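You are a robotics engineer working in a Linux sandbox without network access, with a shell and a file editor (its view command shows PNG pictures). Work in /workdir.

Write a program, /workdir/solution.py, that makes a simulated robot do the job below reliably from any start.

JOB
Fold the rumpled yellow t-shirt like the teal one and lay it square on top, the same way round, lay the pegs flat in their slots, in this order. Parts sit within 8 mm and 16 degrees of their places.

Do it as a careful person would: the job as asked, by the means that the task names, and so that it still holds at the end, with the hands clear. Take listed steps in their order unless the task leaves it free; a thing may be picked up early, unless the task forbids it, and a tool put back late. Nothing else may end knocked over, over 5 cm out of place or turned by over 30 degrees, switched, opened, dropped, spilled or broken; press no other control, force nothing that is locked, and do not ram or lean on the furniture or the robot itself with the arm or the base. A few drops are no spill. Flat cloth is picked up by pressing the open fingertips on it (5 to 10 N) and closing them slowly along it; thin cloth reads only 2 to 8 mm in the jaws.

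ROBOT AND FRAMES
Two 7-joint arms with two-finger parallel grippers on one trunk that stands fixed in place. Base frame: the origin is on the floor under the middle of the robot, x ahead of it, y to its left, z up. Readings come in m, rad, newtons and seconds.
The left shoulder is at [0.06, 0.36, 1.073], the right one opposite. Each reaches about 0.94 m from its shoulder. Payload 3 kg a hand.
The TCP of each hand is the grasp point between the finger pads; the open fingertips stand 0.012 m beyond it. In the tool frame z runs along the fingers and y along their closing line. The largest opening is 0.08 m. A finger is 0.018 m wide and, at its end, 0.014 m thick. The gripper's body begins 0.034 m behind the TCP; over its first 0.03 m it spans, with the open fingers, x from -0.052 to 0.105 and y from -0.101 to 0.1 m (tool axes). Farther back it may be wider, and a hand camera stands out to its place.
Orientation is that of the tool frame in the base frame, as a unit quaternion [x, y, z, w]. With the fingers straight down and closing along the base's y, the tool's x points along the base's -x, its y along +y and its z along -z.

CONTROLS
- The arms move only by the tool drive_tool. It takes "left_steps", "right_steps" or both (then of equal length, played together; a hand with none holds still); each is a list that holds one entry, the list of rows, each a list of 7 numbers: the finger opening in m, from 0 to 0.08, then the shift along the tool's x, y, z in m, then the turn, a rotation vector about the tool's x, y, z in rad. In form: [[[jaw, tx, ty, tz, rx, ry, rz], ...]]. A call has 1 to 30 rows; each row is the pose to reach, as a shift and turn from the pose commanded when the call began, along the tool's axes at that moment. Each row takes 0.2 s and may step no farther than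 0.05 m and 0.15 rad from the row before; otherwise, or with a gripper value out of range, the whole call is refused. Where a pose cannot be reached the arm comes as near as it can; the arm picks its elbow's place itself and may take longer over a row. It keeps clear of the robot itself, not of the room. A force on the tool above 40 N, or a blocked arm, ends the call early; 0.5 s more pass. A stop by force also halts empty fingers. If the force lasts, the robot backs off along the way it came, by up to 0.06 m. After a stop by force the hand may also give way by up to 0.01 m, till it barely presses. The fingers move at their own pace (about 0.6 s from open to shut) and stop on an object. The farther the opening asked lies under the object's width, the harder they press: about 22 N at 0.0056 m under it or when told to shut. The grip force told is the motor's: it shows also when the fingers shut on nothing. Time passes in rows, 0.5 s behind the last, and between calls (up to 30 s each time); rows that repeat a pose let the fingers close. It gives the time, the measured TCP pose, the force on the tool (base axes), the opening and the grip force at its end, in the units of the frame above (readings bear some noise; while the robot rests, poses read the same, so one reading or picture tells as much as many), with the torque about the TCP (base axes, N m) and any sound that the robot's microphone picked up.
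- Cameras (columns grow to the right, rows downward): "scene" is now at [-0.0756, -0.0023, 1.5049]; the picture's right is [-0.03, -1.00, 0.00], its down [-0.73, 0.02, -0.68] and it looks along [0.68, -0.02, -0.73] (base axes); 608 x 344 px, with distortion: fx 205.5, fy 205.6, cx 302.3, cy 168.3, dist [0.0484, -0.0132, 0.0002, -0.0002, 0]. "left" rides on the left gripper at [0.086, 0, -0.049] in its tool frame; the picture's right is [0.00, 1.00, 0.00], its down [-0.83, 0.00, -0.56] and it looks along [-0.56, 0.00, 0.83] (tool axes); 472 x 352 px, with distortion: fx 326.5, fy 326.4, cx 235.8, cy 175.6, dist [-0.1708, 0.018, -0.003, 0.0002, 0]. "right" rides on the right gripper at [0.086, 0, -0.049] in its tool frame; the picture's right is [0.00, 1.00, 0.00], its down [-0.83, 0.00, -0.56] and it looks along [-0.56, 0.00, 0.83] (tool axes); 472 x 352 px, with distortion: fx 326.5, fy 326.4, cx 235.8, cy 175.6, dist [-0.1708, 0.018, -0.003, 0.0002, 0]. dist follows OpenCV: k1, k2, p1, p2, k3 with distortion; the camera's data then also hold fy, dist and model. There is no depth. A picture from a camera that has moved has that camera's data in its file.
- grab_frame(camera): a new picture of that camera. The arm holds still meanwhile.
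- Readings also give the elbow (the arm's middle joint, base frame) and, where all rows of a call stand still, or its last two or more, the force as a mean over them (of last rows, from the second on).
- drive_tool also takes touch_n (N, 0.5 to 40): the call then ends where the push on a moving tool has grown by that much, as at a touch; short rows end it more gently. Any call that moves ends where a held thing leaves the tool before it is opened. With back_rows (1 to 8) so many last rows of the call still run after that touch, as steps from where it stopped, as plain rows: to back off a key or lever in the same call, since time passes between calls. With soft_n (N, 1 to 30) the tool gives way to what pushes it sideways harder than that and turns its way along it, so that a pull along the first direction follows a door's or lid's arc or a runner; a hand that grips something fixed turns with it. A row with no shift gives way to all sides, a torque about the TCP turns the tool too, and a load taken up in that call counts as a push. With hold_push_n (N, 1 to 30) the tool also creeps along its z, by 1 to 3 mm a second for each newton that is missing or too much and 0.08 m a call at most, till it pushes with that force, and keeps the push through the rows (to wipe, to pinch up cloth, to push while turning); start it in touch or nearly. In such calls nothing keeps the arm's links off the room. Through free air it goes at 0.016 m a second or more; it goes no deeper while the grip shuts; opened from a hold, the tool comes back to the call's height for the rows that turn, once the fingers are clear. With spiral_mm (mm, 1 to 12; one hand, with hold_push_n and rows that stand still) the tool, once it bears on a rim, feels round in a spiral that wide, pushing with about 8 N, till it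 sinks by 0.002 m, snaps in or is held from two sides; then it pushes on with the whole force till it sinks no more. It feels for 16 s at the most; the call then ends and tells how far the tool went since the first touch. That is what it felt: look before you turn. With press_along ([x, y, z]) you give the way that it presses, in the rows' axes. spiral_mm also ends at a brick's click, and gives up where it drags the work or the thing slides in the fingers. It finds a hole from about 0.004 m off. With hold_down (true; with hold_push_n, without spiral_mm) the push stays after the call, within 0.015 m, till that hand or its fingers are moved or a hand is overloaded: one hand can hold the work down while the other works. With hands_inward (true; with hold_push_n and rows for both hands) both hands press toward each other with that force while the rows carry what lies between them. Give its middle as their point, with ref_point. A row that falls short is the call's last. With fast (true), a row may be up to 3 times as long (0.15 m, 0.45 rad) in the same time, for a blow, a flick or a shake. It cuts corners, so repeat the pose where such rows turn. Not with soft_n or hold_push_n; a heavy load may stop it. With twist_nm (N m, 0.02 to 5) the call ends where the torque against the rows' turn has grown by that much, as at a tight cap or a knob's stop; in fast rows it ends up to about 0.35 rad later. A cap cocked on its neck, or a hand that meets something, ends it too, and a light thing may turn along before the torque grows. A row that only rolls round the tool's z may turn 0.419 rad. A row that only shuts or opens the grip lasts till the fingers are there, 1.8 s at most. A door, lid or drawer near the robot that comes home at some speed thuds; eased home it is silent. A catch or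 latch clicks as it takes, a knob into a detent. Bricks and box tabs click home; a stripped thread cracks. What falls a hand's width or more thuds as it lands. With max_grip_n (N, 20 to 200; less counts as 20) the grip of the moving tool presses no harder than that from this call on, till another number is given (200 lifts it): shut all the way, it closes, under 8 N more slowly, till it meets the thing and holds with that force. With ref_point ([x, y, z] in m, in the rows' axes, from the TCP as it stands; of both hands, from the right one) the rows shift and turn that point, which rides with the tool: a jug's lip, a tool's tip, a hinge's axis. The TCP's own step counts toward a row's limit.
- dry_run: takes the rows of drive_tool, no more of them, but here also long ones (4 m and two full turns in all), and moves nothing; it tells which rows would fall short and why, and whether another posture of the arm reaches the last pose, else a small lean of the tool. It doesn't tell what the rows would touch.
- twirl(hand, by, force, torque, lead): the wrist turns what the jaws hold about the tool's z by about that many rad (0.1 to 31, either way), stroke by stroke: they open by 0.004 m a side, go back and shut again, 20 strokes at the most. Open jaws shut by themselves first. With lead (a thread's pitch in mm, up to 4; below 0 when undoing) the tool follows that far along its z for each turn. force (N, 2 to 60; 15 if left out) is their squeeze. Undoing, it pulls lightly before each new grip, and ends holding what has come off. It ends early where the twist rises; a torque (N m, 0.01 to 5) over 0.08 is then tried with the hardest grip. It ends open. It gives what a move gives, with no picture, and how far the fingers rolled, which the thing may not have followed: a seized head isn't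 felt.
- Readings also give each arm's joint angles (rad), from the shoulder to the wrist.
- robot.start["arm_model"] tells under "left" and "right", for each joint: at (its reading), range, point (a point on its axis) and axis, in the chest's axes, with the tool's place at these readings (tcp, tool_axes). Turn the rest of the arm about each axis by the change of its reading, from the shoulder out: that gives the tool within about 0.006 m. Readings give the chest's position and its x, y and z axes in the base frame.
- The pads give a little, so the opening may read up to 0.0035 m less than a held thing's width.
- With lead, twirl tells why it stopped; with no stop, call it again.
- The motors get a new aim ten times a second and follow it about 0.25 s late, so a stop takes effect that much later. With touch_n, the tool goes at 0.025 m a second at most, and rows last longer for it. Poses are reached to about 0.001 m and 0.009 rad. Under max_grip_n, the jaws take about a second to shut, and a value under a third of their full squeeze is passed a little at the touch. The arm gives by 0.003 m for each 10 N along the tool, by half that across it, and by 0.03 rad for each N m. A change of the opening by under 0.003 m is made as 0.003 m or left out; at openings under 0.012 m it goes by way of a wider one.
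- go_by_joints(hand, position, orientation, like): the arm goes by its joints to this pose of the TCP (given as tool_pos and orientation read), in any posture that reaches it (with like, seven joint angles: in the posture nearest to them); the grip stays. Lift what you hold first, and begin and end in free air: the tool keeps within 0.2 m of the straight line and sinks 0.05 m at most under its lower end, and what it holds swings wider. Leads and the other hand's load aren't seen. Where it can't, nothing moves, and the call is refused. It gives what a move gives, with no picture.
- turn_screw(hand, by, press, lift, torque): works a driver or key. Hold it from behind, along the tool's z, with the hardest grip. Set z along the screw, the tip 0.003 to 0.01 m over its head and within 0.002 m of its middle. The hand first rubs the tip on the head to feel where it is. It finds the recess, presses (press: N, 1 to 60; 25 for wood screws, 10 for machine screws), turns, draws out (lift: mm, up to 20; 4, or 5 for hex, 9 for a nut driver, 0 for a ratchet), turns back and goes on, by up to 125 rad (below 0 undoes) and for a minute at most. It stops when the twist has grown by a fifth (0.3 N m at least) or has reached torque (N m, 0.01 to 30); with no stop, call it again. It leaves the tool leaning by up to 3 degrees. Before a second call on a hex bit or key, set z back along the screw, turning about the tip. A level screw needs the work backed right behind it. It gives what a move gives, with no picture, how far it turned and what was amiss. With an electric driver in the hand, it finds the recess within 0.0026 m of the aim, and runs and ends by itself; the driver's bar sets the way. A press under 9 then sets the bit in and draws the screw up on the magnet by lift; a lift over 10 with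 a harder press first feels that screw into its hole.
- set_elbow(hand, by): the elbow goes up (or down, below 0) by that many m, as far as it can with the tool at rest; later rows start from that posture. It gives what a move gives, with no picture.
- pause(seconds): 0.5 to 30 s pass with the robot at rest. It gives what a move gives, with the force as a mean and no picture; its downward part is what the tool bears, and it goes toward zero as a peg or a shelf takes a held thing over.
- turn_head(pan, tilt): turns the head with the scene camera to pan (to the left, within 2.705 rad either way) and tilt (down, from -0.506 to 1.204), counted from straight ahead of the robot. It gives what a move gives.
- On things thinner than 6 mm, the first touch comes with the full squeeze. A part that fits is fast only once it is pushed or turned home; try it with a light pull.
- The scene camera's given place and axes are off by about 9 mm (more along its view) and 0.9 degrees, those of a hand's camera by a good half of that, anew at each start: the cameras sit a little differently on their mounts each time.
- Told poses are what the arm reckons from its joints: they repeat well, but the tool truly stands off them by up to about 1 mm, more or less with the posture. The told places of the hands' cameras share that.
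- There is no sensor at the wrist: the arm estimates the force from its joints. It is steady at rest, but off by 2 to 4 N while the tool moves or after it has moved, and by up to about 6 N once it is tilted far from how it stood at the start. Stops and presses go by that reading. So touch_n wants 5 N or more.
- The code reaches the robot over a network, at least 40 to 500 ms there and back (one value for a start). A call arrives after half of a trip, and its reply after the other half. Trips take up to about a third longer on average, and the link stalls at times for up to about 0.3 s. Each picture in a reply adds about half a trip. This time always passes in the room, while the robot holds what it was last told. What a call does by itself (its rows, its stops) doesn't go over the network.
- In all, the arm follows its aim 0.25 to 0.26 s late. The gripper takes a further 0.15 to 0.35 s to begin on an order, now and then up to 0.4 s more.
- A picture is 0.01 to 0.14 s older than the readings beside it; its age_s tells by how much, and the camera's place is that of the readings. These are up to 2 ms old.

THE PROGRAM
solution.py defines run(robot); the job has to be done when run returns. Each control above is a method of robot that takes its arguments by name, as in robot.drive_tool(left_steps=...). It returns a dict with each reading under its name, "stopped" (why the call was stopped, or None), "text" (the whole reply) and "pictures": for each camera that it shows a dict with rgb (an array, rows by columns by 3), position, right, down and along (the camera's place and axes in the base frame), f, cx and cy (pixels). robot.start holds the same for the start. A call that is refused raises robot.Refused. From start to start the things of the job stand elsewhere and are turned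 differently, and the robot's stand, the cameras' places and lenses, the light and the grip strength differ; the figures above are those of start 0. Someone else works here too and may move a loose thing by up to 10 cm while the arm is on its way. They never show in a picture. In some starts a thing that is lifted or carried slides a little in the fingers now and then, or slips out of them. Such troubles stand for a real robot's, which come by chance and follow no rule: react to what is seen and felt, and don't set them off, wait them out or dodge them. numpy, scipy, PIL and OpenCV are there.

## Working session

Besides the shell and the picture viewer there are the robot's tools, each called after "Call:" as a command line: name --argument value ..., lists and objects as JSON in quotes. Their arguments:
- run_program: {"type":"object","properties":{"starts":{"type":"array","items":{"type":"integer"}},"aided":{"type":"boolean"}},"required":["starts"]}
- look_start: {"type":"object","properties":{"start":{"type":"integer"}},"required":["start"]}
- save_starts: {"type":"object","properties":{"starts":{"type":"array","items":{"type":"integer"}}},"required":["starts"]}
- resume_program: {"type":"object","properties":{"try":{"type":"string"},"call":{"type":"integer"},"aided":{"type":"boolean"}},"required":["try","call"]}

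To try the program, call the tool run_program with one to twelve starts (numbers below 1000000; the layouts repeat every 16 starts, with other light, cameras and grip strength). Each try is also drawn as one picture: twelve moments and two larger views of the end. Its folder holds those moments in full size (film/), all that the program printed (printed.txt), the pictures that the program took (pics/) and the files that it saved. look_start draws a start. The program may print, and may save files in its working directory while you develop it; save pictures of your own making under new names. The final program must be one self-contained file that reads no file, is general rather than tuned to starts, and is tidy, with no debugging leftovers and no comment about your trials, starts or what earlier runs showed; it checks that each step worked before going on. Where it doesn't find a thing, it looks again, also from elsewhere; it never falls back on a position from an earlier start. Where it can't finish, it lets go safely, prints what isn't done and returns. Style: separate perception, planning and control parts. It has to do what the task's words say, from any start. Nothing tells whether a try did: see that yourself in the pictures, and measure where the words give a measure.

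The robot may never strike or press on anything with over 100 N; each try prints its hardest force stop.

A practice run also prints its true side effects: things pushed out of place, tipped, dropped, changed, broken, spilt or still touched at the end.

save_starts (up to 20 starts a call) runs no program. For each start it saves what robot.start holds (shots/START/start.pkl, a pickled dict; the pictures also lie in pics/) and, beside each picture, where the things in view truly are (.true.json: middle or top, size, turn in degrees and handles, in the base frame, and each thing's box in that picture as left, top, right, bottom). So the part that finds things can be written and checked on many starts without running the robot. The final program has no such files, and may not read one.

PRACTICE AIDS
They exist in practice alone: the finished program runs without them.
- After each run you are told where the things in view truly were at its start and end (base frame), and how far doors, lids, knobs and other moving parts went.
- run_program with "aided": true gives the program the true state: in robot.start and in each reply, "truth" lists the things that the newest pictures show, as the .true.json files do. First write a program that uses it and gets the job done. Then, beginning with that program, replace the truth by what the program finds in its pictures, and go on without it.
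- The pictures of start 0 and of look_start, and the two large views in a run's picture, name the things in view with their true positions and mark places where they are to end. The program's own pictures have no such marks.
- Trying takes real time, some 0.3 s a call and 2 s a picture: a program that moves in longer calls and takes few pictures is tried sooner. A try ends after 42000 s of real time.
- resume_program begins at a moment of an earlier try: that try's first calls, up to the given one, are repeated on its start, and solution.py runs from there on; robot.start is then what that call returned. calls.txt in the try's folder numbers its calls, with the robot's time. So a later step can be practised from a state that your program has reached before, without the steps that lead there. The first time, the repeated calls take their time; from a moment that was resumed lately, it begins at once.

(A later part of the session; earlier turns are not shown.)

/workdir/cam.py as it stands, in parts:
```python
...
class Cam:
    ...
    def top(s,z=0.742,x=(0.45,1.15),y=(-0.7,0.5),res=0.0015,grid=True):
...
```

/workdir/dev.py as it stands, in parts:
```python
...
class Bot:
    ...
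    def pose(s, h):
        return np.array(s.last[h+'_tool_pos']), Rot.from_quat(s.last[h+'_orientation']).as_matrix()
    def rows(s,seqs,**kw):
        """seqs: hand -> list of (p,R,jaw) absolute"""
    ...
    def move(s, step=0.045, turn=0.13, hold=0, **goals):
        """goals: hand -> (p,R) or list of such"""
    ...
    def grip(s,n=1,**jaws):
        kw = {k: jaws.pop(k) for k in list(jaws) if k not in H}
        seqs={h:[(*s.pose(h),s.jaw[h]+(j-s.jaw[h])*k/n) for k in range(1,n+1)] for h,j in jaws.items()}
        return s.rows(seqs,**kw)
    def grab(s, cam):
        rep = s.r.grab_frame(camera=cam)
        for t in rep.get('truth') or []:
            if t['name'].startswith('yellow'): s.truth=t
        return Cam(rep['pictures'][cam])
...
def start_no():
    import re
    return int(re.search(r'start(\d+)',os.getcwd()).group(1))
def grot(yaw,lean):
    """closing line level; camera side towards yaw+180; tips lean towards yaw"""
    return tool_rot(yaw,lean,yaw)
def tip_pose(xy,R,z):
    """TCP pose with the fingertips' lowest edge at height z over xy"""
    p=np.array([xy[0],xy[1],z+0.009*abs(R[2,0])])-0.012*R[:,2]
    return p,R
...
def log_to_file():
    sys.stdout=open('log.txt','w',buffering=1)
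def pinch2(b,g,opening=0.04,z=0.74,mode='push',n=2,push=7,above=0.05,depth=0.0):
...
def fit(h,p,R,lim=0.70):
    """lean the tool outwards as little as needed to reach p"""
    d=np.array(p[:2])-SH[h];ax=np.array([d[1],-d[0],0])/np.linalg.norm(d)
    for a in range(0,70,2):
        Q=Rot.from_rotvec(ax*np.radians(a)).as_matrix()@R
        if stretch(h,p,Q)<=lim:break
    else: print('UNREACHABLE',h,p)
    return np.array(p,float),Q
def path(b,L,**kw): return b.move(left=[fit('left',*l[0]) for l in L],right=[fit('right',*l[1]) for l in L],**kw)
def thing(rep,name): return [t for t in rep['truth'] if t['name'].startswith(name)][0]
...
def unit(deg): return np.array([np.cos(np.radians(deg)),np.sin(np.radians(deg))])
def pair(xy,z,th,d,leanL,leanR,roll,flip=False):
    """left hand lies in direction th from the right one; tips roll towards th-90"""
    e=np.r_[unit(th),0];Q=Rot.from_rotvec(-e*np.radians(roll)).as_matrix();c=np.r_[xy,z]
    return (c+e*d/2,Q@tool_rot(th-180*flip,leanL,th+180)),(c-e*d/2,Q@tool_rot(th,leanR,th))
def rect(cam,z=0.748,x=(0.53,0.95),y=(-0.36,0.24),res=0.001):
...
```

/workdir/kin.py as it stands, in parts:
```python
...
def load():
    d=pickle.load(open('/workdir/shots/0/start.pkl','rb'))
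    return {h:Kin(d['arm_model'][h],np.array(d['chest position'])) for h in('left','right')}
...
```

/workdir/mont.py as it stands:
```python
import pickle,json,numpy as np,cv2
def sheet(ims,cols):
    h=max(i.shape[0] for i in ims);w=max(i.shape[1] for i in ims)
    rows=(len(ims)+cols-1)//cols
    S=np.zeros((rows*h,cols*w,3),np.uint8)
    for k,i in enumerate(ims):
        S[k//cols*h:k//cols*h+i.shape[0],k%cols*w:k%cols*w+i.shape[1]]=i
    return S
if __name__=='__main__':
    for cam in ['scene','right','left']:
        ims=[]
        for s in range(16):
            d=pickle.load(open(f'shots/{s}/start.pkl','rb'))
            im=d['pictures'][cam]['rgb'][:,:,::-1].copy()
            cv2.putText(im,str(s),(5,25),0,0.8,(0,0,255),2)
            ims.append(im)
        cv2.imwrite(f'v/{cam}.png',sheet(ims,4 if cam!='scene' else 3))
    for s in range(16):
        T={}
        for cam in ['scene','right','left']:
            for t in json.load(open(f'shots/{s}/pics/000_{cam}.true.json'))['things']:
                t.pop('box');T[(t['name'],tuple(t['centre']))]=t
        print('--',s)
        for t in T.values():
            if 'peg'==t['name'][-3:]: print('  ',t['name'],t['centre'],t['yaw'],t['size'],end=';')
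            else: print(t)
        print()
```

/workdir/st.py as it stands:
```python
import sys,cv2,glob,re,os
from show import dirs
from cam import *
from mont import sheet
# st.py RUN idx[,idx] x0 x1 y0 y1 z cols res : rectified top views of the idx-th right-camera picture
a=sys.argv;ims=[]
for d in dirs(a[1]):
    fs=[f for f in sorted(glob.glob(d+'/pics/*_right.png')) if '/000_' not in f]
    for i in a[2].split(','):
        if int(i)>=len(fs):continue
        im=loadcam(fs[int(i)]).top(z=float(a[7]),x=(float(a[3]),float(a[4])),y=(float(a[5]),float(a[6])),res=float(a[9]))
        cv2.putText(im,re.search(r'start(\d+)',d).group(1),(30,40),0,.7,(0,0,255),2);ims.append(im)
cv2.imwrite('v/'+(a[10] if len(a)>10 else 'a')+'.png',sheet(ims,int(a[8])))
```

View /workdir/runs/014_start4/film.png

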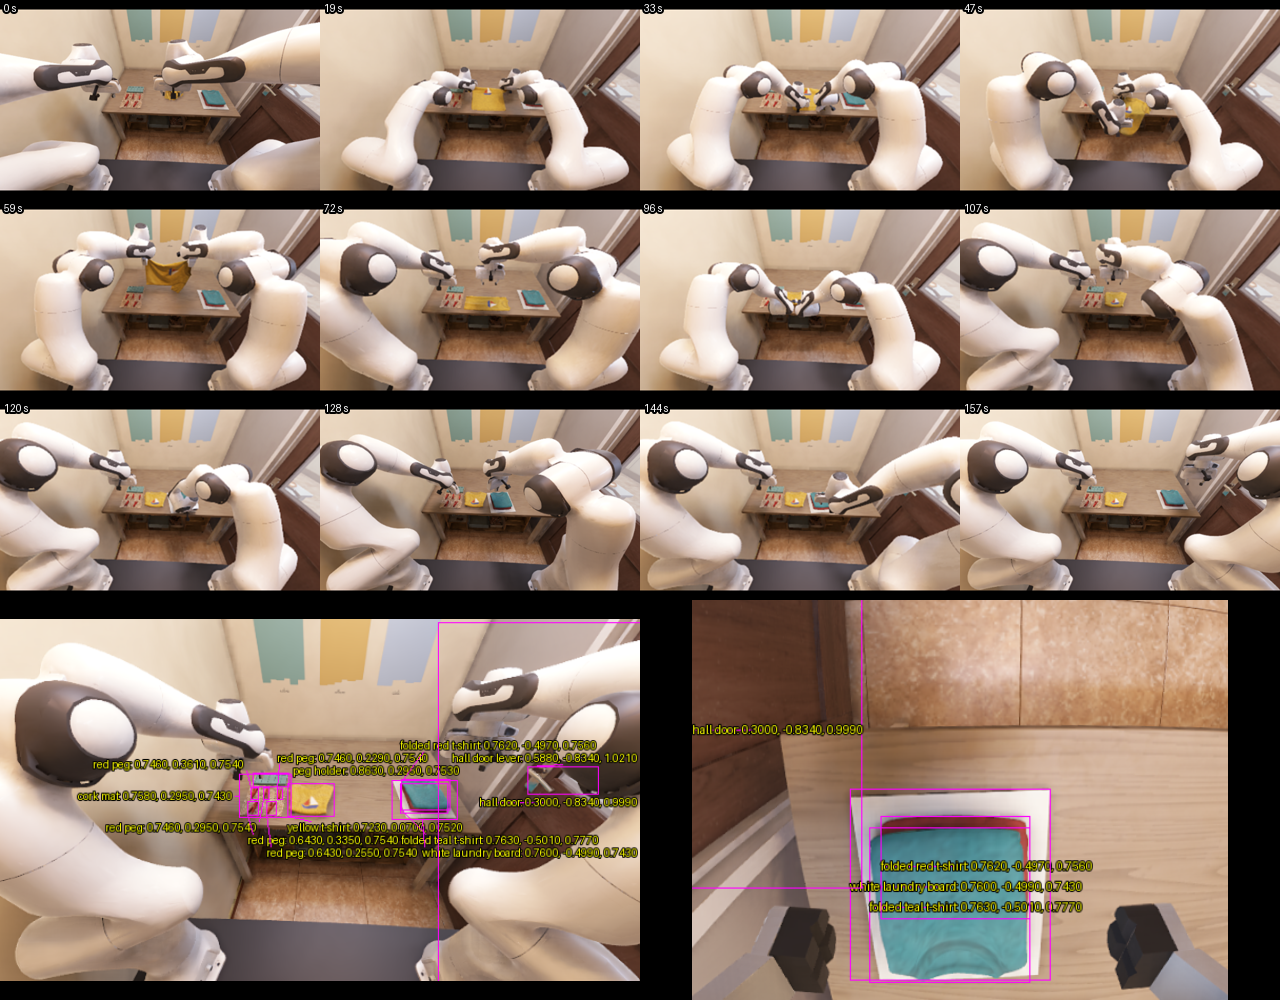

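```bash
cd /workdir
for s in 0 4 5 1; do grep -B3 -E "was blocked( \(fore|;)" runs/014_start$s/log.txt | grep "| l" | head -2 | sed 's/; the commanded pose is now the measured one//' | cut -c1-220; done; grep -o "| l [^|]*" runs/014_start4/log.txt | sed 's/err.*e/ e/' | tr '\n' ' '; python st.py 14 1 0.52 0.98 -0.34 0.24 0.746 4 0.0014; python - <<'EOF'
import pickle,numpy as np
d=pickle.load(open('/workdir/shots/0/start.pkl','rb'))
m=d['arm_model']['left']
for k in m: print(k,np.round(m[k],3).tolist())
EOF
```

```text
[118.2] 19 rows 11s stopped in row 14 (left hand): the arm was blocked  | l [0.658 0.259 0.89 ] err 142mm 13deg F[0.0, 0.4, 0.2] o0.0499 e0.42,1.31 | r [ 0.611 -0.043  0.919] err 167mm 10deg F[0.0, -0.1, -0.3] o0.0497 e-
[124.8] 18 rows 8s stopped in row 8 (left hand): the arm was blocked (forearm on something outside)  | l [0.607 0.258 0.934] err 201mm 47deg F[-0.9, 0.8, 0.2] o0.05 e0.43,1.35 | r [ 0.591 -0.113  0.994] err 252mm 52deg F
[126.8] 3 rows 7s  {'hold_push_n': 7} | l [0.607 0.256 0.928] err 5mm 0deg F[-0.6, 0.8, 0.9] o0.0 e0.43,1.35 | r [ 0.59  -0.113  0.986] err 8mm 0deg F[1.1, -0.6, -0.8] o0.0 e-0.22,1.35
[112.2] 18 rows 7s stopped in row 8 (left hand): the arm was blocked (forearm on something outside)  | l [0.624 0.274 0.936] err 190mm 50deg F[-1.1, -0.2, 0.7] o0.0496 e0.43,1.35 | r [ 0.599 -0.116  0.993] err 246mm 50de
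[114.0] 3 rows 5s  {'hold_push_n': 7} | l [0.625 0.275 0.932] err 4mm 0deg F[-0.1, -0.3, 1.5] o0.0 e0.43,1.35 | r [ 0.599 -0.116  0.987] err 6mm 0deg F[-1.9, 0.3, 1.2] o0.0 e-0.24,1.35
| l [0.7   0.001 0.92 ]  e0.26,1.29  | l [ 0.758 -0.042  0.758]  e0.22,1.13  | l [ 0.759 -0.043  0.758]  e0.22,1.13  | l [0.88  0.15  0.798]  e0.28,1.11  | l [0.879 0.15  0.797]  e0.28,1.11  | l [0.55  0.25  0.999]  e0.34,1.39  | l [0.598 0.032 0.755]  e0.24,1.25  | l [0.598 0.031 0.755]  e0.24,1.25  | l [0.38  0.021 0.772]  e0.24,1.33  | l [0.821 0.143 1.12 ]  e0.30,1.30  | l [0.574 0.143 0.923]  e0.31,1.36  | l [0.745 0.143 0.766]  e0.28,1.19  | l [0.745 0.143 0.766]  e0.28,1.19  | l [0.745 0.163 0.846]  e0.30,1.24  | l [0.599 0.299 0.98 ]  e0.34,1.38  | l [ 0.74  -0.037  0.76 ]  e0.19,1.09  | l [ 0.741 -0.037  0.758]  e0.19,1.08  | l [ 0.74  -0.036  0.996]  e0.22,1.18  | l [0.859 0.15  0.989]  e0.29,1.25  | l [0.636 0.147 0.774]  e0.30,1.26  | l [0.637 0.147 0.774]  e0.29,1.26  | l [0.611 0.188 0.876]  e0.33,1.34  | l [0.6  0.3  0.98]  e0.40,1.37  | l [0.607 0.258 0.934]  e0.43,1.35  | l [0.607 0.256 0.928]  e0.43,1.35  | l [0.609 0.255 0.929]  e0.43,1.35  | l [ 0.612 -0.104  0.825]  e0.26,1.23  | l [ 0.612 -0.103  0.824]  e0.26,1.23  | l [ 0.587 -0.058  0.925]  e0.30,1.31  | l [0.6   0.3   0.982]  e0.37,1.38  at [-0.009, -0.336, 0.092, 2.544, 0.035, 0.929, 0.056]
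range [[-2.862, 2.862], [-1.728, 1.728], [-2.862, 2.862], [0.105, 3.037], [-2.862, 2.862], [-0.576, 3.124], [-3.648, 2.077]]
point [[0.06, 0.36, 0.0], [0.06, 0.36, 0.0], [-0.044, 0.359, 0.298], [0.034, 0.352, 0.325], [0.39, 0.329, 0.163], [0.39, 0.329, 0.163], [0.478, 0.324, 0.056]]
axis [[0.0, 0.0, -1.0], [-0.009, 1.0, 0.0], [0.329, 0.003, -0.944], [0.078, 0.996, 0.03], [-0.802, 0.045, 0.596], [0.057, 0.998, 0.002], [-0.003, -0.002, 1.0]]Traceback (most recent call last):
  File "<stdin>", line 4, in <module>
    return _wrapfunc(a, 'round', decimals=decimals, out=out)
    return _wrapit(obj, method, *args, **kwds)
    result = getattr(arr, method)(*args, **kwds)
numpy._core._exceptions._UFuncOutputCastingError: Cannot cast ufunc 'multiply' output from dtype('float64') to dtype('bool') with casting rule 'same_kind'
```

View /workdir/v/a.png

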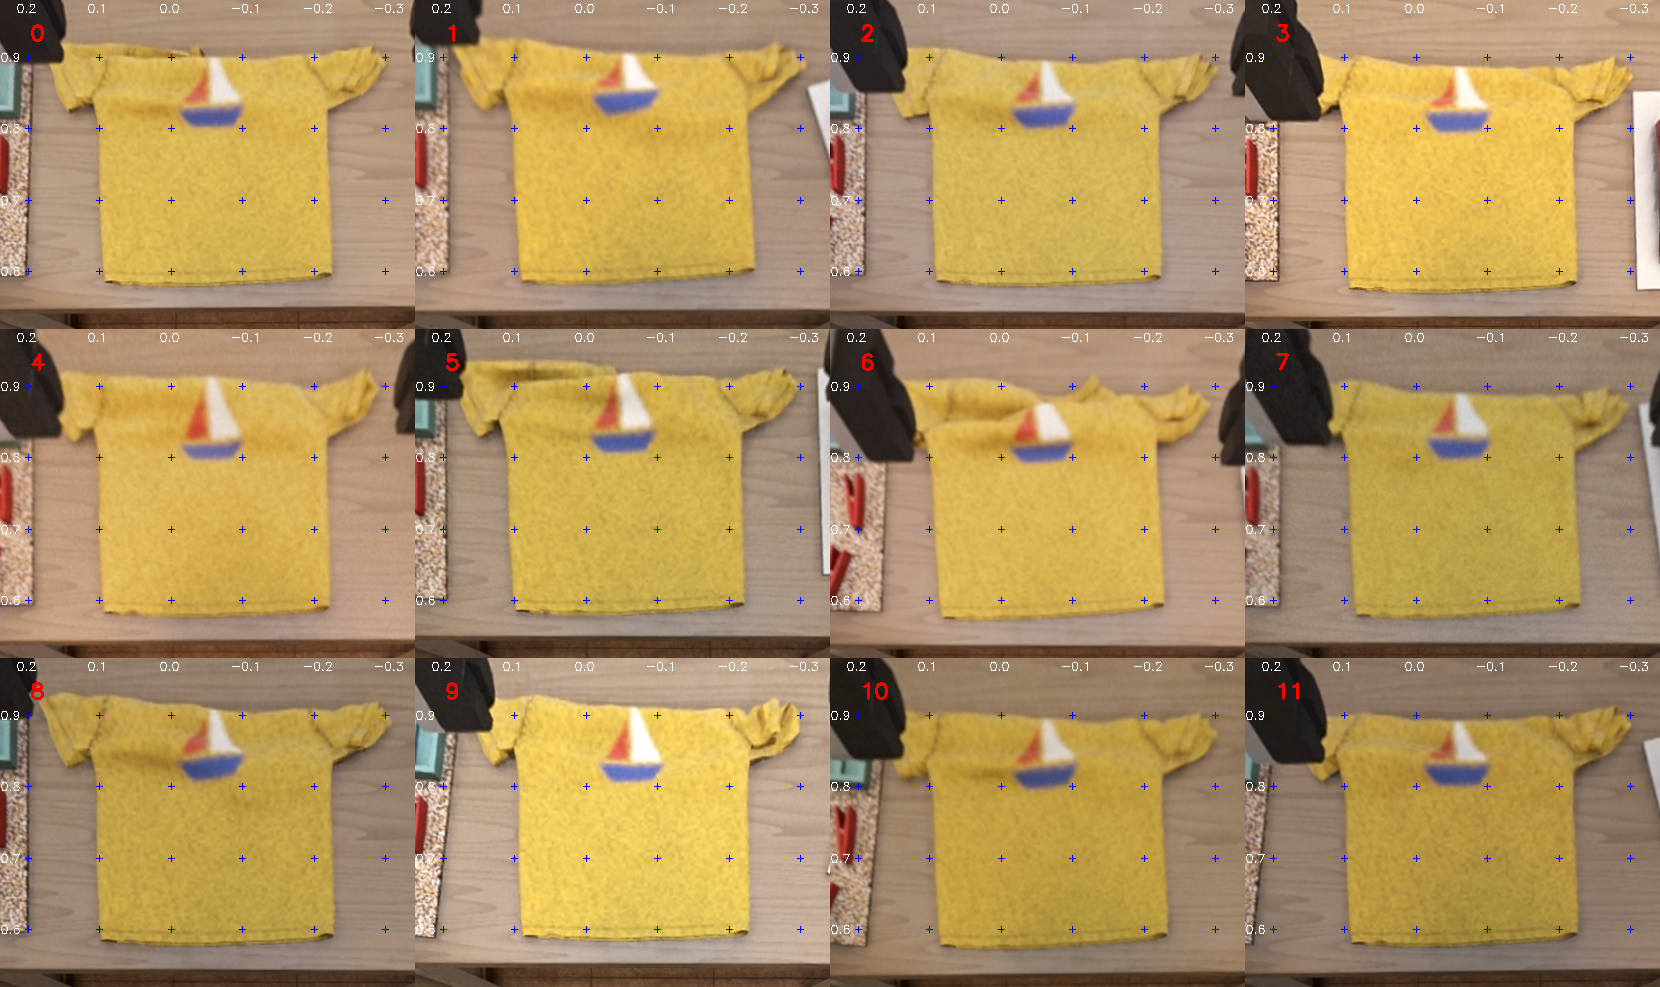

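```bash
cd /workdir; cat >> dev.py <<'EOF'
def ymask(cam,z=0.748,x=(0.53,0.98),y=(-0.36,0.24),res=0.001):
    im=cam.top(z,x,y,res,False).astype(np.float32);ok=im.sum(2)>150
    q=cv2.GaussianBlur((im[...,1]-im[...,0])/(im.sum(2)+1),(0,0),1.5)
    hi=np.percentile(q[ok],95);lo=np.percentile(q[ok],20);m=((q>(hi+lo)/2)&ok).astype(np.uint8)
    m=cv2.morphologyEx(m,cv2.MORPH_OPEN,np.ones((7,7)))
    c=max(cv2.findContours(m,cv2.RETR_EXTERNAL,cv2.CHAIN_APPROX_NONE)[0],key=cv2.contourArea)[:,0]
    return np.c_[x[1]-c[:,1]*res,y[1]-c[:,0]*res]
EOF
cat > solution.py <<'EOF'
import sys; sys.path.insert(0,'/workdir')
from dev import *
def run(robot):
    log_to_file()
    try: work(robot)
    except Exception:
        import traceback;print(traceback.format_exc())
def work(robot):
    b = Bot(robot); s=start_no(); print(time.strftime('%X'))
    b.move(right=([0.62,-0.45,1.08],grot(0,-15)));rep=robot.grab_frame(camera='right');bd0=thing(rep,'white');print(bd0)
    RL=grot(-30,18);RR=grot(10,20)
    b.jaw={'left':.035,'right':.035}
    b.move(left=([0.70,0.0,0.92],RL),right=([0.82,-0.24,0.92],RR))
    pinch2(b,{'left':((0.762,-0.043),RL),'right':((0.875,-0.222),RR)},0.035,n=1)
    yc=-0.06
    def both(x,z,w,lean,yaw=25): return ([x,yc+w/2,z],grot(-yaw,lean)),([x,yc-w/2,z],grot(yaw,lean))
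    path(b,[(([0.74,0.0,0.85],RL),([0.82,-0.24,0.85],RR)),both(0.58,1.15,0.36,15),both(0.48,1.12,0.43,10),both(0.50,0.98,0.43,10),both(0.66,0.86,0.43,10,15),both(0.865,0.80,0.42,25,5)])
    b.grip(left=0.04,right=0.04);b.jaw['right']=0.08
    b.move(left=[([0.83,0.17,0.92],None),([0.55,0.22,1.0],grot(0,0))],right=[([0.83,-0.29,0.92],None),([0.50,-0.10,1.12],grot(0,-8))])
    b.grab('right')
    c=np.array(b.truth['own_corners'])[:2,:2];c=c[np.argsort(-c[:,1])]
    u=(c[0]-c[1])/np.linalg.norm(c[0]-c[1]);v=np.array([u[1],-u[0]]);yaw=np.degrees(np.arctan2(v[1],v[0]));mid=c.mean(0)
    def go(W,**k): return path(b,W,**k)
    def pinch_pair(l,r,op,via,push=7):
        b.jaw={h:op for h in H};up=lambda p,z:(p[0]+[0,0,z],p[1]);l=fit('left',*l);r=fit('right',*r)
        b.move(left=via[0]+[up(l,0.06),up(l,0.012),up(l,0.003)],right=via[1]+[up(r,0.06),up(r,0.012),up(r,0.003)])
        b.rows({h:[(*b.pose(h),op)]+[(*b.pose(h),op*(1-k/2)) for k in range(1,3)] for h in H},hold_push_n=push)
    def release(o,away):
        b.grip(left=o,right=o);b.move(**{h:[(b.pose(h)[0]-0.05*b.pose(h)[1][:,2],None),(b.pose(h)[0]-0.05*b.pose(h)[1][:,2]+away,None)] for h in H})
    def look(y,x=0.58):
        b.jaw={'right':0.08,'left':0.08}
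        b.move(left=([0.48,max(y+0.24,0.15),1.06],grot(0,0)),right=([x,y,1.06],grot(0,-15)));return b.grab('right')
    d=0.28;m=mid+v*0.203
    l,r=pair(m,0.755,yaw+90,d,0,0,0);pinch_pair(l,r,0.04,([],[]))
    d=0.277
    go([pair(m-v*0.02,0.90,yaw+90,d,0,0,0),pair((0.70,-0.05),1.08,90,d,0,0,0),pair((0.68,-0.05),1.08,45,d,0,10,0),pair((0.683,-0.07),1.04,0,d,-10,18,15)])
    b.grab('scene')
    go([pair((0.683,y),z,0,d,-10,15,ro) for y,z,ro in[(-0.075,0.96,25),(0.04,0.84,30),(0.15,0.775,25)]],step=0.03)
    release(0.03,[0,0,0.08])
    cam=look(0.04);neck=np.array(b.truth['neck'][:2]);print(b.truth)
    P=ymask(cam);xs=np.arange(max(neck[0]-0.1,0.58),neck[0]+0.12,0.01);ys=[P[abs(P[:,0]-x)<0.003,1].max() for x in xs];k,y0=np.polyfit(xs,ys,1)
    a=np.degrees(np.arctan(k));u=unit(a);v=unit(a-90);ln=(neck-np.array([0,y0]))@v;print('fold',a,y0+k*neck[0],'len',ln)
    def push(bd,to,psi2,side,lean):
        psi=bd['yaw']+90;c=np.array(bd['centre'][:2]);D=to-c;L=np.linalg.norm(D)
        n=unit((psi+psi2)/2+90*side);t=np.array([-n[1],n[0]]);off=-(0.115*(D@t)/(D@n)+0.0085*np.radians(psi2-psi)/L);print('off',off)
        def at(f,gap=0,z=0):
            y=psi+(psi2-psi)*f+90*side;p=c+D*f-unit(y)*(0.124+gap)+unit(y+90)*off
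            return tip_pose(p,grot(y,lean),0.7415+z)
        b.move(right=[at(0,0.03,0.15),at(0,0.015,0.015),at(0,0.012)],hold=1)
        b.move(right=[at(f) for f in np.linspace(0,1,5)],step=0.016)
        b.move(right=[at(1,0.015),at(1,0.03,0.15),([0.56,to[1],1.08],grot(0,-15))]);rep=robot.grab_frame(camera='right')
        print([(t['name'][:10],t['centre'][:2],t.get('yaw')) for t in rep['truth'] if t['name'][:4] in('fold','whit')])
        return rep
    b.move(right=([0.62,-0.45,1.0],grot(45,0)))
    rep=push(bd0,np.array([0.71,-0.205]),5,1,15);teal=thing(rep,'folded teal');bd=thing(rep,'white')
    A=neck+u*0.095-v*0.036;B=neck+u*0.095-v*(ln-0.018);d=np.linalg.norm(A-B);m=(A+B)/2
    op=[0.05,0.06,0.08][s%3]
    l,r=pair(m,0.759,a+90,d,6,0,0,True)
    pinch_pair(l,r,op,([([0.70,0.18,0.95],grot(-20,0))],[([0.68,-0.08,0.95],grot(30,0))]))
    psi=teal['yaw']+90;tc=np.array(teal['centre'][:2]);tc=tc+unit(psi)*(-(ln+0.012)/2+0.018+d/2)
    dh=[0,-0.012][s//3%2];back=[-0.1325,-0.12][s//6]
    def over(t,h,ro=0): return pair(tc+unit(psi+90)*t,0.80+h,psi+180,d,18,3,ro,True)
    go([pair(m-u*0.03,0.92,a+90,d,8,3,0,True),pair((0.72,0.05),1.15,100,d,10,5,0,True),pair((0.71,0.02),1.18,140,d,14,5,0,True),over(0.15,0.37)])
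    b.grab('scene')
    go([over(0.0875,0.275+dh),over(0.0275,0.215+dh,-10),over(back,0.165+dh,-20),over(back+0.04,0.17+dh,-15)],step=0.035)
    go([over(-0.0325,0.15+dh,-10),over(0.0275,0.105+dh),over(0.062,0.055),over(0.073,0.022)],step=0.03)
    release(0.025,[0,0.02,0.05])
    tc=np.array(teal['centre'][:2])
    rect(look(tc[1],0.56),z=0.80);print('teal',tc,psi,b.truth)
    b.move(right=([0.46,tc[1],0.93],grot(0,20)));b.grab('right')
    b.move(left=([0.45,0.28,1.06],grot(0,0)),right=([0.60,-0.1,1.0],grot(-30,0)))
    push(bd,np.array(bd0['centre'][:2]),bd0['yaw']+90,-1,22)
    print(time.strftime('%X'))
EOF
python -c "import solution"
```

```text
(no output)
```

Call:
run_program --starts '[0,1,2,3,4,5,6,7,8,9,10,11]' --aided true

```text
start 0: the program ran to its end; ended at 100 s after 41 calls; force stops 3, the hardest at 55 N; side effects: line pile was pushed out of place; pile board was pushed out of place; line pile is still touched; picture: runs/015_start0/film.png
truly, at the start (base frame, m): yellow t-shirt middle [0.821, -0.126, 0.772], its own corners (two of the hem, then the upper outer ends) [[0.742, -0.13, 0.741], [0.814, -0.122, 0.741], [0.87, -0.224, 0.741], [0.766, -0.049, 0.741]], the middle of its top edge [0.905, -0.148, 0.745], 21% lying open; peg holder middle [0.862, 0.3, 0.753], turned -92.0 degrees; red peg middle [0.747, 0.37, 0.754], turned -8.0 degrees; red peg middle [0.745, 0.304, 0.754], turned -178.0 degrees; red peg middle [0.742, 0.238, 0.754], turned 3.0 degrees; red peg middle [0.643, 0.348, 0.754], turned 167.0 degrees; red peg middle [0.64, 0.268, 0.754], turned -16.0 degrees; cork mat middle [0.757, 0.304, 0.743], turned -92.0 degrees
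truly, at the end (base frame, m): yellow t-shirt middle [0.687, 0.058, 0.743], its own corners (two of the hem, then the upper outer ends) [[0.844, -0.032, 0.742], [0.542, -0.001, 0.735], [0.53, 0.047, 0.654], [0.888, 0.029, 0.744]], the middle of its top edge [0.675, -0.064, 0.742], 50% lying open; peg holder middle [0.862, 0.3, 0.753], turned -92.0 degrees; red peg middle [0.747, 0.37, 0.754], turned -8.0 degrees; red peg middle [0.745, 0.304, 0.754], turned -178.0 degrees; red peg middle [0.742, 0.238, 0.754], turned 3.0 degrees; red peg middle [0.643, 0.348, 0.754], turned 167.0 degrees; red peg middle [0.64, 0.268, 0.754], turned -16.0 degrees; folded teal t-shirt middle [0.764, -0.355, 0.786], turned -88.0 degrees; folded red t-shirt middle [0.767, -0.38, 0.759], turned -91.0 degrees; white laundry board middle [0.778, -0.431, 0.743], turned -88.0 degrees
truly, parts that move: hall door lever turns from 0 (shut) to 40 (open) degrees: -0 at the start, -0 to -0 on the way, -0 at the end

start 1: the program ran to its end; ended at 113 s after 41 calls; force stops 0; side effects: none; picture: runs/015_start1/film.png
truly, at the start (base frame, m): yellow t-shirt middle [0.821, -0.126, 0.772], its own corners (two of the hem, then the upper outer ends) [[0.742, -0.13, 0.741], [0.814, -0.122, 0.741], [0.87, -0.225, 0.741], [0.766, -0.049, 0.741]], the middle of its top edge [0.905, -0.149, 0.745], 21% lying open; peg holder middle [0.864, 0.285, 0.753], turned -90.0 degrees; red peg middle [0.748, 0.352, 0.754], turned -6.0 degrees; red peg middle [0.747, 0.286, 0.754], turned -176.0 degrees; red peg middle [0.747, 0.22, 0.754], turned 5.0 degrees; red peg middle [0.645, 0.327, 0.754], turned 169.0 degrees; red peg middle [0.644, 0.247, 0.754], turned -14.0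 degrees
truly, at the end (base frame, m): yellow t-shirt middle [0.686, 0.058, 0.743], its own corners (two of the hem, then the upper outer ends) [[0.84, -0.025, 0.742], [0.546, 0.002, 0.731], [0.53, 0.044, 0.658], [0.892, 0.027, 0.746]], the middle of its top edge [0.675, -0.064, 0.742], 50% lying open; peg holder middle [0.864, 0.285, 0.753], turned -90.0 degrees; red peg middle [0.748, 0.352, 0.754], turned -6.0 degrees; red peg middle [0.747, 0.286, 0.754], turned -176.0 degrees; red peg middle [0.747, 0.22, 0.754], turned 5.0 degrees; red peg middle [0.645, 0.327, 0.754], turned 169.0 degrees; red peg middle [0.644, 0.247, 0.754], turned -14.0 degrees; folded teal t-shirt middle [0.754, -0.45, 0.777], turned -71.0 degrees; folded red t-shirt middle [0.752, -0.444, 0.756], turned -73.0 degrees; white laundry board middle [0.751, -0.448, 0.743], turned -72.0 degrees

start 2: the program ran to its end; ended at 104 s after 42 calls; force stops 1, the hardest at 79 N; side effects: none; picture: runs/015_start2/film.png
truly, at the start (base frame, m): yellow t-shirt middle [0.821, -0.126, 0.772], its own corners (two of the hem, then the upper outer ends) [[0.742, -0.13, 0.741], [0.814, -0.122, 0.741], [0.87, -0.224, 0.741], [0.766, -0.049, 0.741]], the middle of its top edge [0.905, -0.148, 0.745], 21% lying open; peg holder middle [0.863, 0.295, 0.753], turned -90.0 degrees; red peg middle [0.746, 0.361, 0.754], turned -6.0 degrees; red peg middle [0.746, 0.295, 0.754], turned -176.0 degrees; red peg middle [0.746, 0.229, 0.754], turned 5.0 degrees; red peg middle [0.643, 0.335, 0.754], turned 169.0 degrees; red peg middle [0.643, 0.255, 0.754], turned -14.0 degrees; cork mat middle [0.758, 0.295, 0.743], turned -90.0 degrees
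truly, at the end (base frame, m): yellow t-shirt middle [0.685, 0.059, 0.741], its own corners (two of the hem, then the upper outer ends) [[0.848, -0.032, 0.742], [0.543, -0.026, 0.722], [0.528, 0.042, 0.643], [0.894, 0.037, 0.742]], the middle of its top edge [0.671, -0.061, 0.742], 50% lying open; peg holder middle [0.863, 0.295, 0.753], turned -90.0 degrees; red peg middle [0.746, 0.361, 0.754], turned -6.0 degrees; red peg middle [0.746, 0.295, 0.754], turned -176.0 degrees; red peg middle [0.746, 0.229, 0.754], turned 5.0 degrees; red peg middle [0.643, 0.335, 0.754], turned 169.0 degrees; red peg middle [0.643, 0.255, 0.754], turned -14.0 degrees; hall door lever middle [0.589, -0.834, 1.021], turned to -0.0 degrees (shut 0.0, open 40.0); folded teal t-shirt middle [0.732, -0.498, 0.777], turned -88.0 degrees; folded red t-shirt middle [0.73, -0.494, 0.756], turned -91.0 degrees; white laundry board middle [0.729, -0.496, 0.743], turned -89.0 degrees; hall door middle [0.3, -0.834, 0.999], turned to 0.0 degrees (shut 0.0, open 100.0)
truly, parts that move: hall door lever turns from 0 (shut) to 40 (open) degrees: -0 at the start, -0 to -0 on the way, -0 at the end; hall door turns from 0 (shut) to 100 (open) degrees: 0 at the start, 0 to 0 on the way, 0 at the end

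start 3: the program ran to its end; ended at 121 s after 41 calls; force stops 0; side effects: none; picture: runs/015_start3/film.png
truly, at the start (base frame, m): yellow t-shirt middle [0.821, -0.126, 0.772], its own corners (two of the hem, then the upper outer ends) [[0.742, -0.13, 0.741], [0.814, -0.122, 0.741], [0.87, -0.225, 0.741], [0.766, -0.049, 0.741]], the middle of its top edge [0.905, -0.149, 0.745], 21% lying open; peg holder middle [0.863, 0.295, 0.753], turned -90.0 degrees; red peg middle [0.746, 0.361, 0.754], turned -6.0 degrees; red peg middle [0.746, 0.295, 0.754], turned -176.0 degrees; red peg middle [0.746, 0.229, 0.754], turned 5.0 degrees; red peg middle [0.643, 0.335, 0.754], turned 169.0 degrees; red peg middle [0.643, 0.255, 0.754], turned -14.0 degrees; cork mat middle [0.758, 0.295, 0.743], turned -90.0 degrees
truly, at the end (base frame, m): yellow t-shirt middle [0.689, 0.049, 0.743], its own corners (two of the hem, then the upper outer ends) [[0.849, -0.034, 0.742], [0.544, -0.012, 0.741], [0.533, 0.02, 0.657], [0.895, 0.032, 0.744]], the middle of its top edge [0.686, -0.074, 0.742], 51% lying open; peg holder middle [0.863, 0.295, 0.753], turned -90.0 degrees; red peg middle [0.746, 0.361, 0.754], turned -6.0 degrees; red peg middle [0.746, 0.295, 0.754], turned -176.0 degrees; red peg middle [0.746, 0.229, 0.754], turned 5.0 degrees; red peg middle [0.643, 0.335, 0.754], turned 169.0 degrees; red peg middle [0.643, 0.255, 0.754], turned -14.0 degrees; folded teal t-shirt middle [0.725, -0.418, 0.777], turned -88.0 degrees; folded red t-shirt middle [0.724, -0.414, 0.756], turned -91.0 degrees; white laundry board middle [0.722, -0.415, 0.743], turned -89.0 degrees; hall door lever middle [0.588, -0.834, 1.021], turned to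 -0.0 degrees (shut 0.0, open 40.0)
truly, parts that move: hall door lever turns from 0 (shut) to 40 (open) degrees: -0 at the start, -0 to -0 on the way, -0 at the end

start 4: the program ran to its end; ended at 109 s after 41 calls; force stops 0; side effects: none; picture: runs/015_start4/film.png
truly, at the start (base frame, m): yellow t-shirt middle [0.821, -0.126, 0.772], its own corners (two of the hem, then the upper outer ends) [[0.742, -0.13, 0.741], [0.814, -0.122, 0.741], [0.87, -0.225, 0.741], [0.766, -0.049, 0.741]], the middle of its top edge [0.905, -0.149, 0.745], 21% lying open; peg holder middle [0.863, 0.295, 0.753], turned -90.0 degrees; red peg middle [0.746, 0.361, 0.754], turned -6.0 degrees; red peg middle [0.746, 0.295, 0.754], turned -176.0 degrees; red peg middle [0.746, 0.229, 0.754], turned 5.0 degrees; red peg middle [0.643, 0.335, 0.754], turned 169.0 degrees; red peg middle [0.643, 0.255, 0.754], turned -14.0 degrees
truly, at the end (base frame, m): yellow t-shirt middle [0.687, 0.054, 0.744], its own corners (two of the hem, then the upper outer ends) [[0.843, -0.025, 0.742], [0.571, -0.002, 0.741], [0.535, 0.035, 0.656], [0.866, 0.036, 0.741]], the middle of its top edge [0.678, -0.065, 0.742], 50% lying open; peg holder middle [0.863, 0.295, 0.753], turned -90.0 degrees; red peg middle [0.746, 0.361, 0.754], turned -6.0 degrees; red peg middle [0.746, 0.295, 0.754], turned -176.0 degrees; red peg middle [0.746, 0.229, 0.754], turned 5.0 degrees; red peg middle [0.643, 0.335, 0.754], turned 169.0 degrees; red peg middle [0.643, 0.255, 0.754], turned -14.0 degrees; hall door lever middle [0.588, -0.834, 1.021], turned to -0.0 degrees (shut 0.0, open 40.0); folded teal t-shirt middle [0.761, -0.503, 0.777], turned -89.0 degrees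; folded red t-shirt middle [0.76, -0.5, 0.756], turned -91.0 degrees; white laundry board middle [0.758, -0.5, 0.743], turned -90.0 degrees; hall door middle [0.3, -0.834, 0.999], turned to 0.0 degrees (shut 0.0, open 100.0)
truly, parts that move: hall door lever turns from 0 (shut) to 40 (open) degrees: -0 at the start, -0 to -0 on the way, -0 at the end; hall door turns from 0 (shut) to 100 (open) degrees: 0 at the start, 0 to 0 on the way, 0 at the end

start 5: the program ran to its end; ended at 104 s after 40 calls; force stops 1, the hardest at 42 N; side effects: line tee is still touched; picture: runs/015_start5/film.png
truly, at the start (base frame, m): yellow t-shirt middle [0.821, -0.126, 0.772], its own corners (two of the hem, then the upper outer ends) [[0.742, -0.13, 0.741], [0.814, -0.122, 0.741], [0.87, -0.224, 0.741], [0.766, -0.049, 0.741]], the middle of its top edge [0.905, -0.148, 0.745], 21% lying open; peg holder middle [0.863, 0.29, 0.753], turned -90.0 degrees; red peg middle [0.746, 0.356, 0.754], turned -6.0 degrees; red peg middle [0.746, 0.29, 0.754], turned -176.0 degrees; red peg middle [0.746, 0.224, 0.754], turned 5.0 degrees; red peg middle [0.643, 0.33, 0.754], turned 169.0 degrees; red peg middle [0.643, 0.25, 0.754], turned -14.0 degrees
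truly, at the end (base frame, m): yellow t-shirt middle [0.75, -0.291, 0.759], its own corners (two of the hem, then the upper outer ends) [[0.796, -0.295, 0.744], [0.771, -0.262, 0.741], [0.691, -0.33, 0.741], [0.754, -0.231, 0.741]], the middle of its top edge [0.856, -0.348, 0.771], 18% lying open; peg holder middle [0.863, 0.29, 0.753], turned -90.0 degrees; red peg middle [0.746, 0.356, 0.754], turned -6.0 degrees; red peg middle [0.746, 0.29, 0.754], turned -176.0 degrees; red peg middle [0.746, 0.224, 0.754], turned 5.0 degrees; red peg middle [0.643, 0.33, 0.754], turned 169.0 degrees; red peg middle [0.643, 0.25, 0.754], turned -14.0 degrees; folded red t-shirt middle [0.78, -0.444, 0.756], turned -88.0 degrees; white laundry board middle [0.776, -0.446, 0.743], turned -87.0 degrees; folded teal t-shirt middle [0.779, -0.449, 0.777], turned -86.0 degrees; cork mat middle [0.758, 0.29, 0.743], turned -90.0 degrees
truly, parts that move: hall door lever turns from 0 (shut) to 40 (open) degrees: -0 at the start, -0 to -0 on the way, -0 at the end

start 6: the program ran to its end; ended at 114 s after 40 calls; force stops 0; side effects: pile board was pushed out of place; picture: runs/015_start6/film.png
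truly, at the start (base frame, m): yellow t-shirt middle [0.821, -0.126, 0.772], its own corners (two of the hem, then the upper outer ends) [[0.742, -0.13, 0.741], [0.814, -0.122, 0.741], [0.87, -0.224, 0.741], [0.766, -0.049, 0.741]], the middle of its top edge [0.905, -0.148, 0.745], 21% lying open; peg holder middle [0.861, 0.264, 0.753], turned -92.0 degrees; red peg middle [0.746, 0.333, 0.754], turned -8.0 degrees; red peg middle [0.745, 0.267, 0.754], turned -178.0 degrees; red peg middle [0.743, 0.201, 0.754], turned 3.0 degrees; red peg middle [0.643, 0.31, 0.754], turned 167.0 degrees; red peg middle [0.64, 0.23, 0.754], turned -16.0 degrees
truly, at the end (base frame, m): yellow t-shirt middle [0.713, -0.292, 0.763], its own corners (two of the hem, then the upper outer ends) [[0.767, -0.307, 0.753], [0.766, -0.265, 0.742], [0.671, -0.31, 0.741], [0.732, -0.231, 0.741]], the middle of its top edge [0.793, -0.368, 0.751], 18% lying open; peg holder middle [0.861, 0.264, 0.753], turned -92.0 degrees; red peg middle [0.746, 0.333, 0.754], turned -8.0 degrees; red peg middle [0.745, 0.267, 0.754], turned -178.0 degrees; red peg middle [0.743, 0.201, 0.754], turned 3.0 degrees; red peg middle [0.643, 0.31, 0.754], turned 167.0 degrees; red peg middle [0.64, 0.23, 0.754], turned -16.0 degrees; folded teal t-shirt middle [0.681, -0.462, 0.777], turned -106.0 degrees; folded red t-shirt middle [0.679, -0.458, 0.756], turned -109.0 degrees; white laundry board middle [0.678, -0.45, 0.743], turned -107.0 degrees; hall door lever middle [0.589, -0.834, 1.021], turned to -0.0 degrees (shut 0.0, open 40.0); cork mat middle [0.757, 0.267, 0.743], turned -92.0 degrees
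truly, parts that move: hall door lever turns from 0 (shut) to 40 (open) degrees: -0 at the start, -0 to -0 on the way, -0 at the end

start 7: the program ran to its end; ended at 83 s after 27 calls; force stops 0; side effects: pile board was pushed out of place; picture: runs/015_start7/film.png
truly, at the start (base frame, m): yellow t-shirt middle [0.821, -0.126, 0.772], its own corners (two of the hem, then the upper outer ends) [[0.742, -0.13, 0.741], [0.814, -0.122, 0.741], [0.87, -0.225, 0.741], [0.766, -0.049, 0.741]], the middle of its top edge [0.905, -0.149, 0.745], 21% lying open; peg holder middle [0.863, 0.295, 0.753], turned -90.0 degrees; red peg middle [0.746, 0.361, 0.754], turned -6.0 degrees; red peg middle [0.746, 0.295, 0.754], turned -176.0 degrees; red peg middle [0.746, 0.229, 0.754], turned 5.0 degrees; red peg middle [0.643, 0.335, 0.754], turned 169.0 degrees; red peg middle [0.643, 0.255, 0.754], turned -14.0 degrees; cork mat middle [0.758, 0.295, 0.743], turned -90.0 degrees
truly, at the end (base frame, m): yellow t-shirt middle [0.684, 0.078, 0.746], its own corners (two of the hem, then the upper outer ends) [[0.848, -0.025, 0.742], [0.561, -0.023, 0.742], [0.543, 0.087, 0.668], [0.881, 0.006, 0.745]], the middle of its top edge [0.66, 0.086, 0.745], 45% lying open; peg holder middle [0.863, 0.295, 0.753], turned -90.0 degrees; red peg middle [0.746, 0.361, 0.754], turned -6.0 degrees; red peg middle [0.746, 0.295, 0.754], turned -176.0 degrees; red peg middle [0.746, 0.229, 0.754], turned 5.0 degrees; red peg middle [0.643, 0.335, 0.754], turned 169.0 degrees; red peg middle [0.643, 0.255, 0.754], turned -14.0 degrees; cork mat middle [0.758, 0.295, 0.743], turned -90.0 degrees; folded teal t-shirt middle [0.716, -0.215, 0.777],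 turned -84.0 degrees; folded red t-shirt middle [0.716, -0.208, 0.756], turned -87.0 degrees; white laundry board middle [0.712, -0.212, 0.743], turned -85.0 degrees

start 8: the program ran to its end; ended at 112 s after 41 calls; force stops 2, the hardest at 85 N; side effects: line tee is still touched; picture: runs/015_start8/film.png
truly, at the start (base frame, m): yellow t-shirt middle [0.821, -0.126, 0.772], its own corners (two of the hem, then the upper outer ends) [[0.742, -0.13, 0.741], [0.814, -0.122, 0.741], [0.87, -0.224, 0.741], [0.766, -0.049, 0.741]], the middle of its top edge [0.905, -0.148, 0.745], 21% lying open; peg holder middle [0.863, 0.295, 0.753], turned -90.0 degrees; red peg middle [0.746, 0.361, 0.754], turned -6.0 degrees; red peg middle [0.746, 0.295, 0.754], turned -176.0 degrees; red peg middle [0.746, 0.229, 0.754], turned 5.0 degrees; red peg middle [0.643, 0.335, 0.754], turned 169.0 degrees; red peg middle [0.643, 0.255, 0.754], turned -14.0 degrees
truly, at the end (base frame, m): yellow t-shirt middle [0.816, -0.363, 0.758], its own corners (two of the hem, then the upper outer ends) [[0.888, -0.359, 0.764], [0.921, -0.4, 0.742], [0.849, -0.412, 0.747], [0.865, -0.294, 0.741]], the middle of its top edge [0.891, -0.41, 0.794], 20% lying open; peg holder middle [0.863, 0.295, 0.753], turned -90.0 degrees; red peg middle [0.746, 0.361, 0.754], turned -6.0 degrees; red peg middle [0.746, 0.295, 0.754], turned -176.0 degrees; red peg middle [0.746, 0.229, 0.754], turned 5.0 degrees; red peg middle [0.643, 0.335, 0.754], turned 169.0 degrees; red peg middle [0.643, 0.255, 0.754], turned -14.0 degrees; white laundry board middle [0.729, -0.487, 0.743], turned -114.0 degrees; folded teal t-shirt middle [0.731, -0.491, 0.777],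 turned -113.0 degrees; cork mat middle [0.758, 0.295, 0.743], turned -90.0 degrees
truly, parts that move: hall door lever turns from 0 (shut) to 40 (open) degrees: -0 at the start, -0 to -0 on the way, -0 at the end

start 9: the program ran to its end; ended at 104 s after 40 calls; force stops 1, the hardest at 46 N; side effects: none; picture: runs/015_start9/film.png
truly, at the start (base frame, m): yellow t-shirt middle [0.821, -0.126, 0.772], its own corners (two of the hem, then the upper outer ends) [[0.742, -0.13, 0.741], [0.814, -0.122, 0.741], [0.87, -0.224, 0.741], [0.766, -0.049, 0.741]], the middle of its top edge [0.905, -0.148, 0.745], 21% lying open; peg holder middle [0.857, 0.293, 0.753], turned -96.0 degrees; red peg middle [0.748, 0.371, 0.754], turned -12.0 degrees; red peg middle [0.74, 0.305, 0.754], turned 178.0 degrees; red peg middle [0.733, 0.239, 0.754], turned -1.0 degrees; red peg middle [0.642, 0.356, 0.754], turned 163.0 degrees; red peg middle [0.634, 0.276, 0.754], turned -20.0 degrees
truly, at the end (base frame, m): yellow t-shirt middle [0.69, 0.052, 0.744], its own corners (two of the hem, then the upper outer ends) [[0.844, -0.035, 0.742], [0.543, -0.01, 0.734], [0.534, 0.029, 0.665], [0.893, 0.024, 0.746]], the middle of its top edge [0.687, -0.073, 0.742], 50% lying open; peg holder middle [0.857, 0.293, 0.753], turned -96.0 degrees; red peg middle [0.748, 0.371, 0.754], turned -12.0 degrees; red peg middle [0.74, 0.305, 0.754], turned 178.0 degrees; red peg middle [0.733, 0.239, 0.754], turned -1.0 degrees; red peg middle [0.642, 0.356, 0.754], turned 163.0 degrees; red peg middle [0.634, 0.276, 0.754], turned -20.0 degrees; hall door lever middle [0.589, -0.834, 1.021], turned to -0.0 degrees (shut 0.0, open 40.0); folded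 teal t-shirt middle [0.774, -0.478, 0.777], turned -107.0 degrees; folded red t-shirt middle [0.772, -0.474, 0.756], turned -109.0 degrees; white laundry board middle [0.772, -0.474, 0.743], turned -108.0 degrees; hall door middle [0.3, -0.834, 0.999], turned to 0.0 degrees (shut 0.0, open 100.0)
truly, parts that move: hall door lever turns from 0 (shut) to 40 (open) degrees: -0 at the start, -0 to -0 on the way, -0 at the end; hall door turns from 0 (shut) to 100 (open) degrees: 0 at the start, 0 to 0 on the way, 0 at the end

start 10: the program ran to its end; ended at 121 s after 40 calls; force stops 0; side effects: none; picture: runs/015_start10/film.png
truly, at the start (base frame, m): yellow t-shirt middle [0.821, -0.126, 0.772], its own corners (two of the hem, then the upper outer ends) [[0.742, -0.13, 0.741], [0.814, -0.122, 0.741], [0.87, -0.224, 0.741], [0.766, -0.049, 0.741]], the middle of its top edge [0.905, -0.148, 0.745], 21% lying open; peg holder middle [0.861, 0.27, 0.753], turned -95.0 degrees; red peg middle [0.751, 0.347, 0.754], turned -11.0 degrees; red peg middle [0.745, 0.281, 0.754], turned 179.0 degrees; red peg middle [0.739, 0.215, 0.754], turned 0.0 degrees; red peg middle [0.646, 0.331, 0.754], turned 164.0 degrees; red peg middle [0.638, 0.251, 0.754], turned -19.0 degrees; cork mat middle [0.757, 0.28, 0.743], turned -95.0 degrees
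truly, at the end (base frame, m): yellow t-shirt middle [0.703, -0.31, 0.763], its own corners (two of the hem, then the upper outer ends) [[0.744, -0.305, 0.743], [0.703, -0.234, 0.742], [0.604, -0.271, 0.741], [0.72, -0.239, 0.741]], the middle of its top edge [0.775, -0.376, 0.748], 21% lying open; peg holder middle [0.861, 0.27, 0.753], turned -95.0 degrees; red peg middle [0.751, 0.347, 0.754], turned -11.0 degrees; red peg middle [0.745, 0.281, 0.754], turned 179.0 degrees; red peg middle [0.739, 0.215, 0.754], turned 0.0 degrees; red peg middle [0.646, 0.331, 0.754], turned 164.0 degrees; red peg middle [0.638, 0.251, 0.754], turned -19.0 degrees; folded teal t-shirt middle [0.766, -0.496, 0.777], turned -89.0 degrees; folded red t-shirt middle [0.764, -0.493, 0.756], turned -91.0 degrees; white laundry board middle [0.763, -0.493, 0.743], turned -90.0 degrees; hall door middle [0.3, -0.834, 0.999], turned to 0.0 degrees (shut 0.0, open 100.0); cork mat middle [0.757, 0.28, 0.743], turned -95.0 degrees
truly, parts that move: hall door lever turns from 0 (shut) to 40 (open) degrees: -0 at the start, -0 to -0 on the way, -0 at the end; hall door turns from 0 (shut) to 100 (open) degrees: 0 at the start, 0 to 0 on the way, 0 at the end

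start 11: the program ran to its end; ended at 109 s after 40 calls; force stops 0; side effects: none; picture: runs/015_start11/film.png
truly, at the start (base frame, m): yellow t-shirt middle [0.821, -0.126, 0.772], its own corners (two of the hem, then the upper outer ends) [[0.742, -0.13, 0.741], [0.814, -0.122, 0.741], [0.87, -0.225, 0.741], [0.766, -0.049, 0.741]], the middle of its top edge [0.905, -0.149, 0.745], 21% lying open; peg holder middle [0.863, 0.304, 0.753], turned -96.0 degrees; red peg middle [0.754, 0.382, 0.754], turned -12.0 degrees; red peg middle [0.747, 0.317, 0.754], turned 178.0 degrees; red peg middle [0.739, 0.251, 0.754], turned -1.0 degrees; red peg middle [0.649, 0.368, 0.754], turned 163.0 degrees; red peg middle [0.64, 0.289, 0.754], turned -20.0 degrees; cork mat middle [0.759, 0.316, 0.743], turned -96.0 degrees
truly, at the end (base frame, m): yellow t-shirt middle [0.761, -0.309, 0.761], its own corners (two of the hem, then the upper outer ends) [[0.816, -0.269, 0.745], [0.874, -0.317, 0.742], [0.801, -0.368, 0.757], [0.788, -0.296, 0.749]], the middle of its top edge [0.849, -0.285, 0.744], 22% lying open; peg holder middle [0.863, 0.304, 0.753], turned -96.0 degrees; red peg middle [0.754, 0.382, 0.754], turned -12.0 degrees; red peg middle [0.747, 0.317, 0.754], turned 178.0 degrees; red peg middle [0.739, 0.251, 0.754], turned -1.0 degrees; red peg middle [0.649, 0.368, 0.754], turned 163.0 degrees; red peg middle [0.64, 0.289, 0.754], turned -20.0 degrees; folded teal t-shirt middle [0.732, -0.471, 0.777], turned -91.0 degrees; folded red t-shirt middle [0.73, -0.469, 0.756], turned -93.0 degrees; white laundry board middle [0.729, -0.468, 0.743], turned -92.0 degrees; hall door lever middle [0.588, -0.834, 1.021], turned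 to -0.0 degrees (shut 0.0, open 40.0); cork mat middle [0.759, 0.316, 0.743], turned -96.0 degrees
truly, parts that move: hall door lever turns from 0 (shut) to 40 (open) degrees: -0 at the start, -0 to -0 on the way, -0 at the end
```

```bash
cd /workdir; python st.py 15 2,4 0.50 0.98 -0.36 0.24 0.76 6 0.0019
```

```text
(no output)
```

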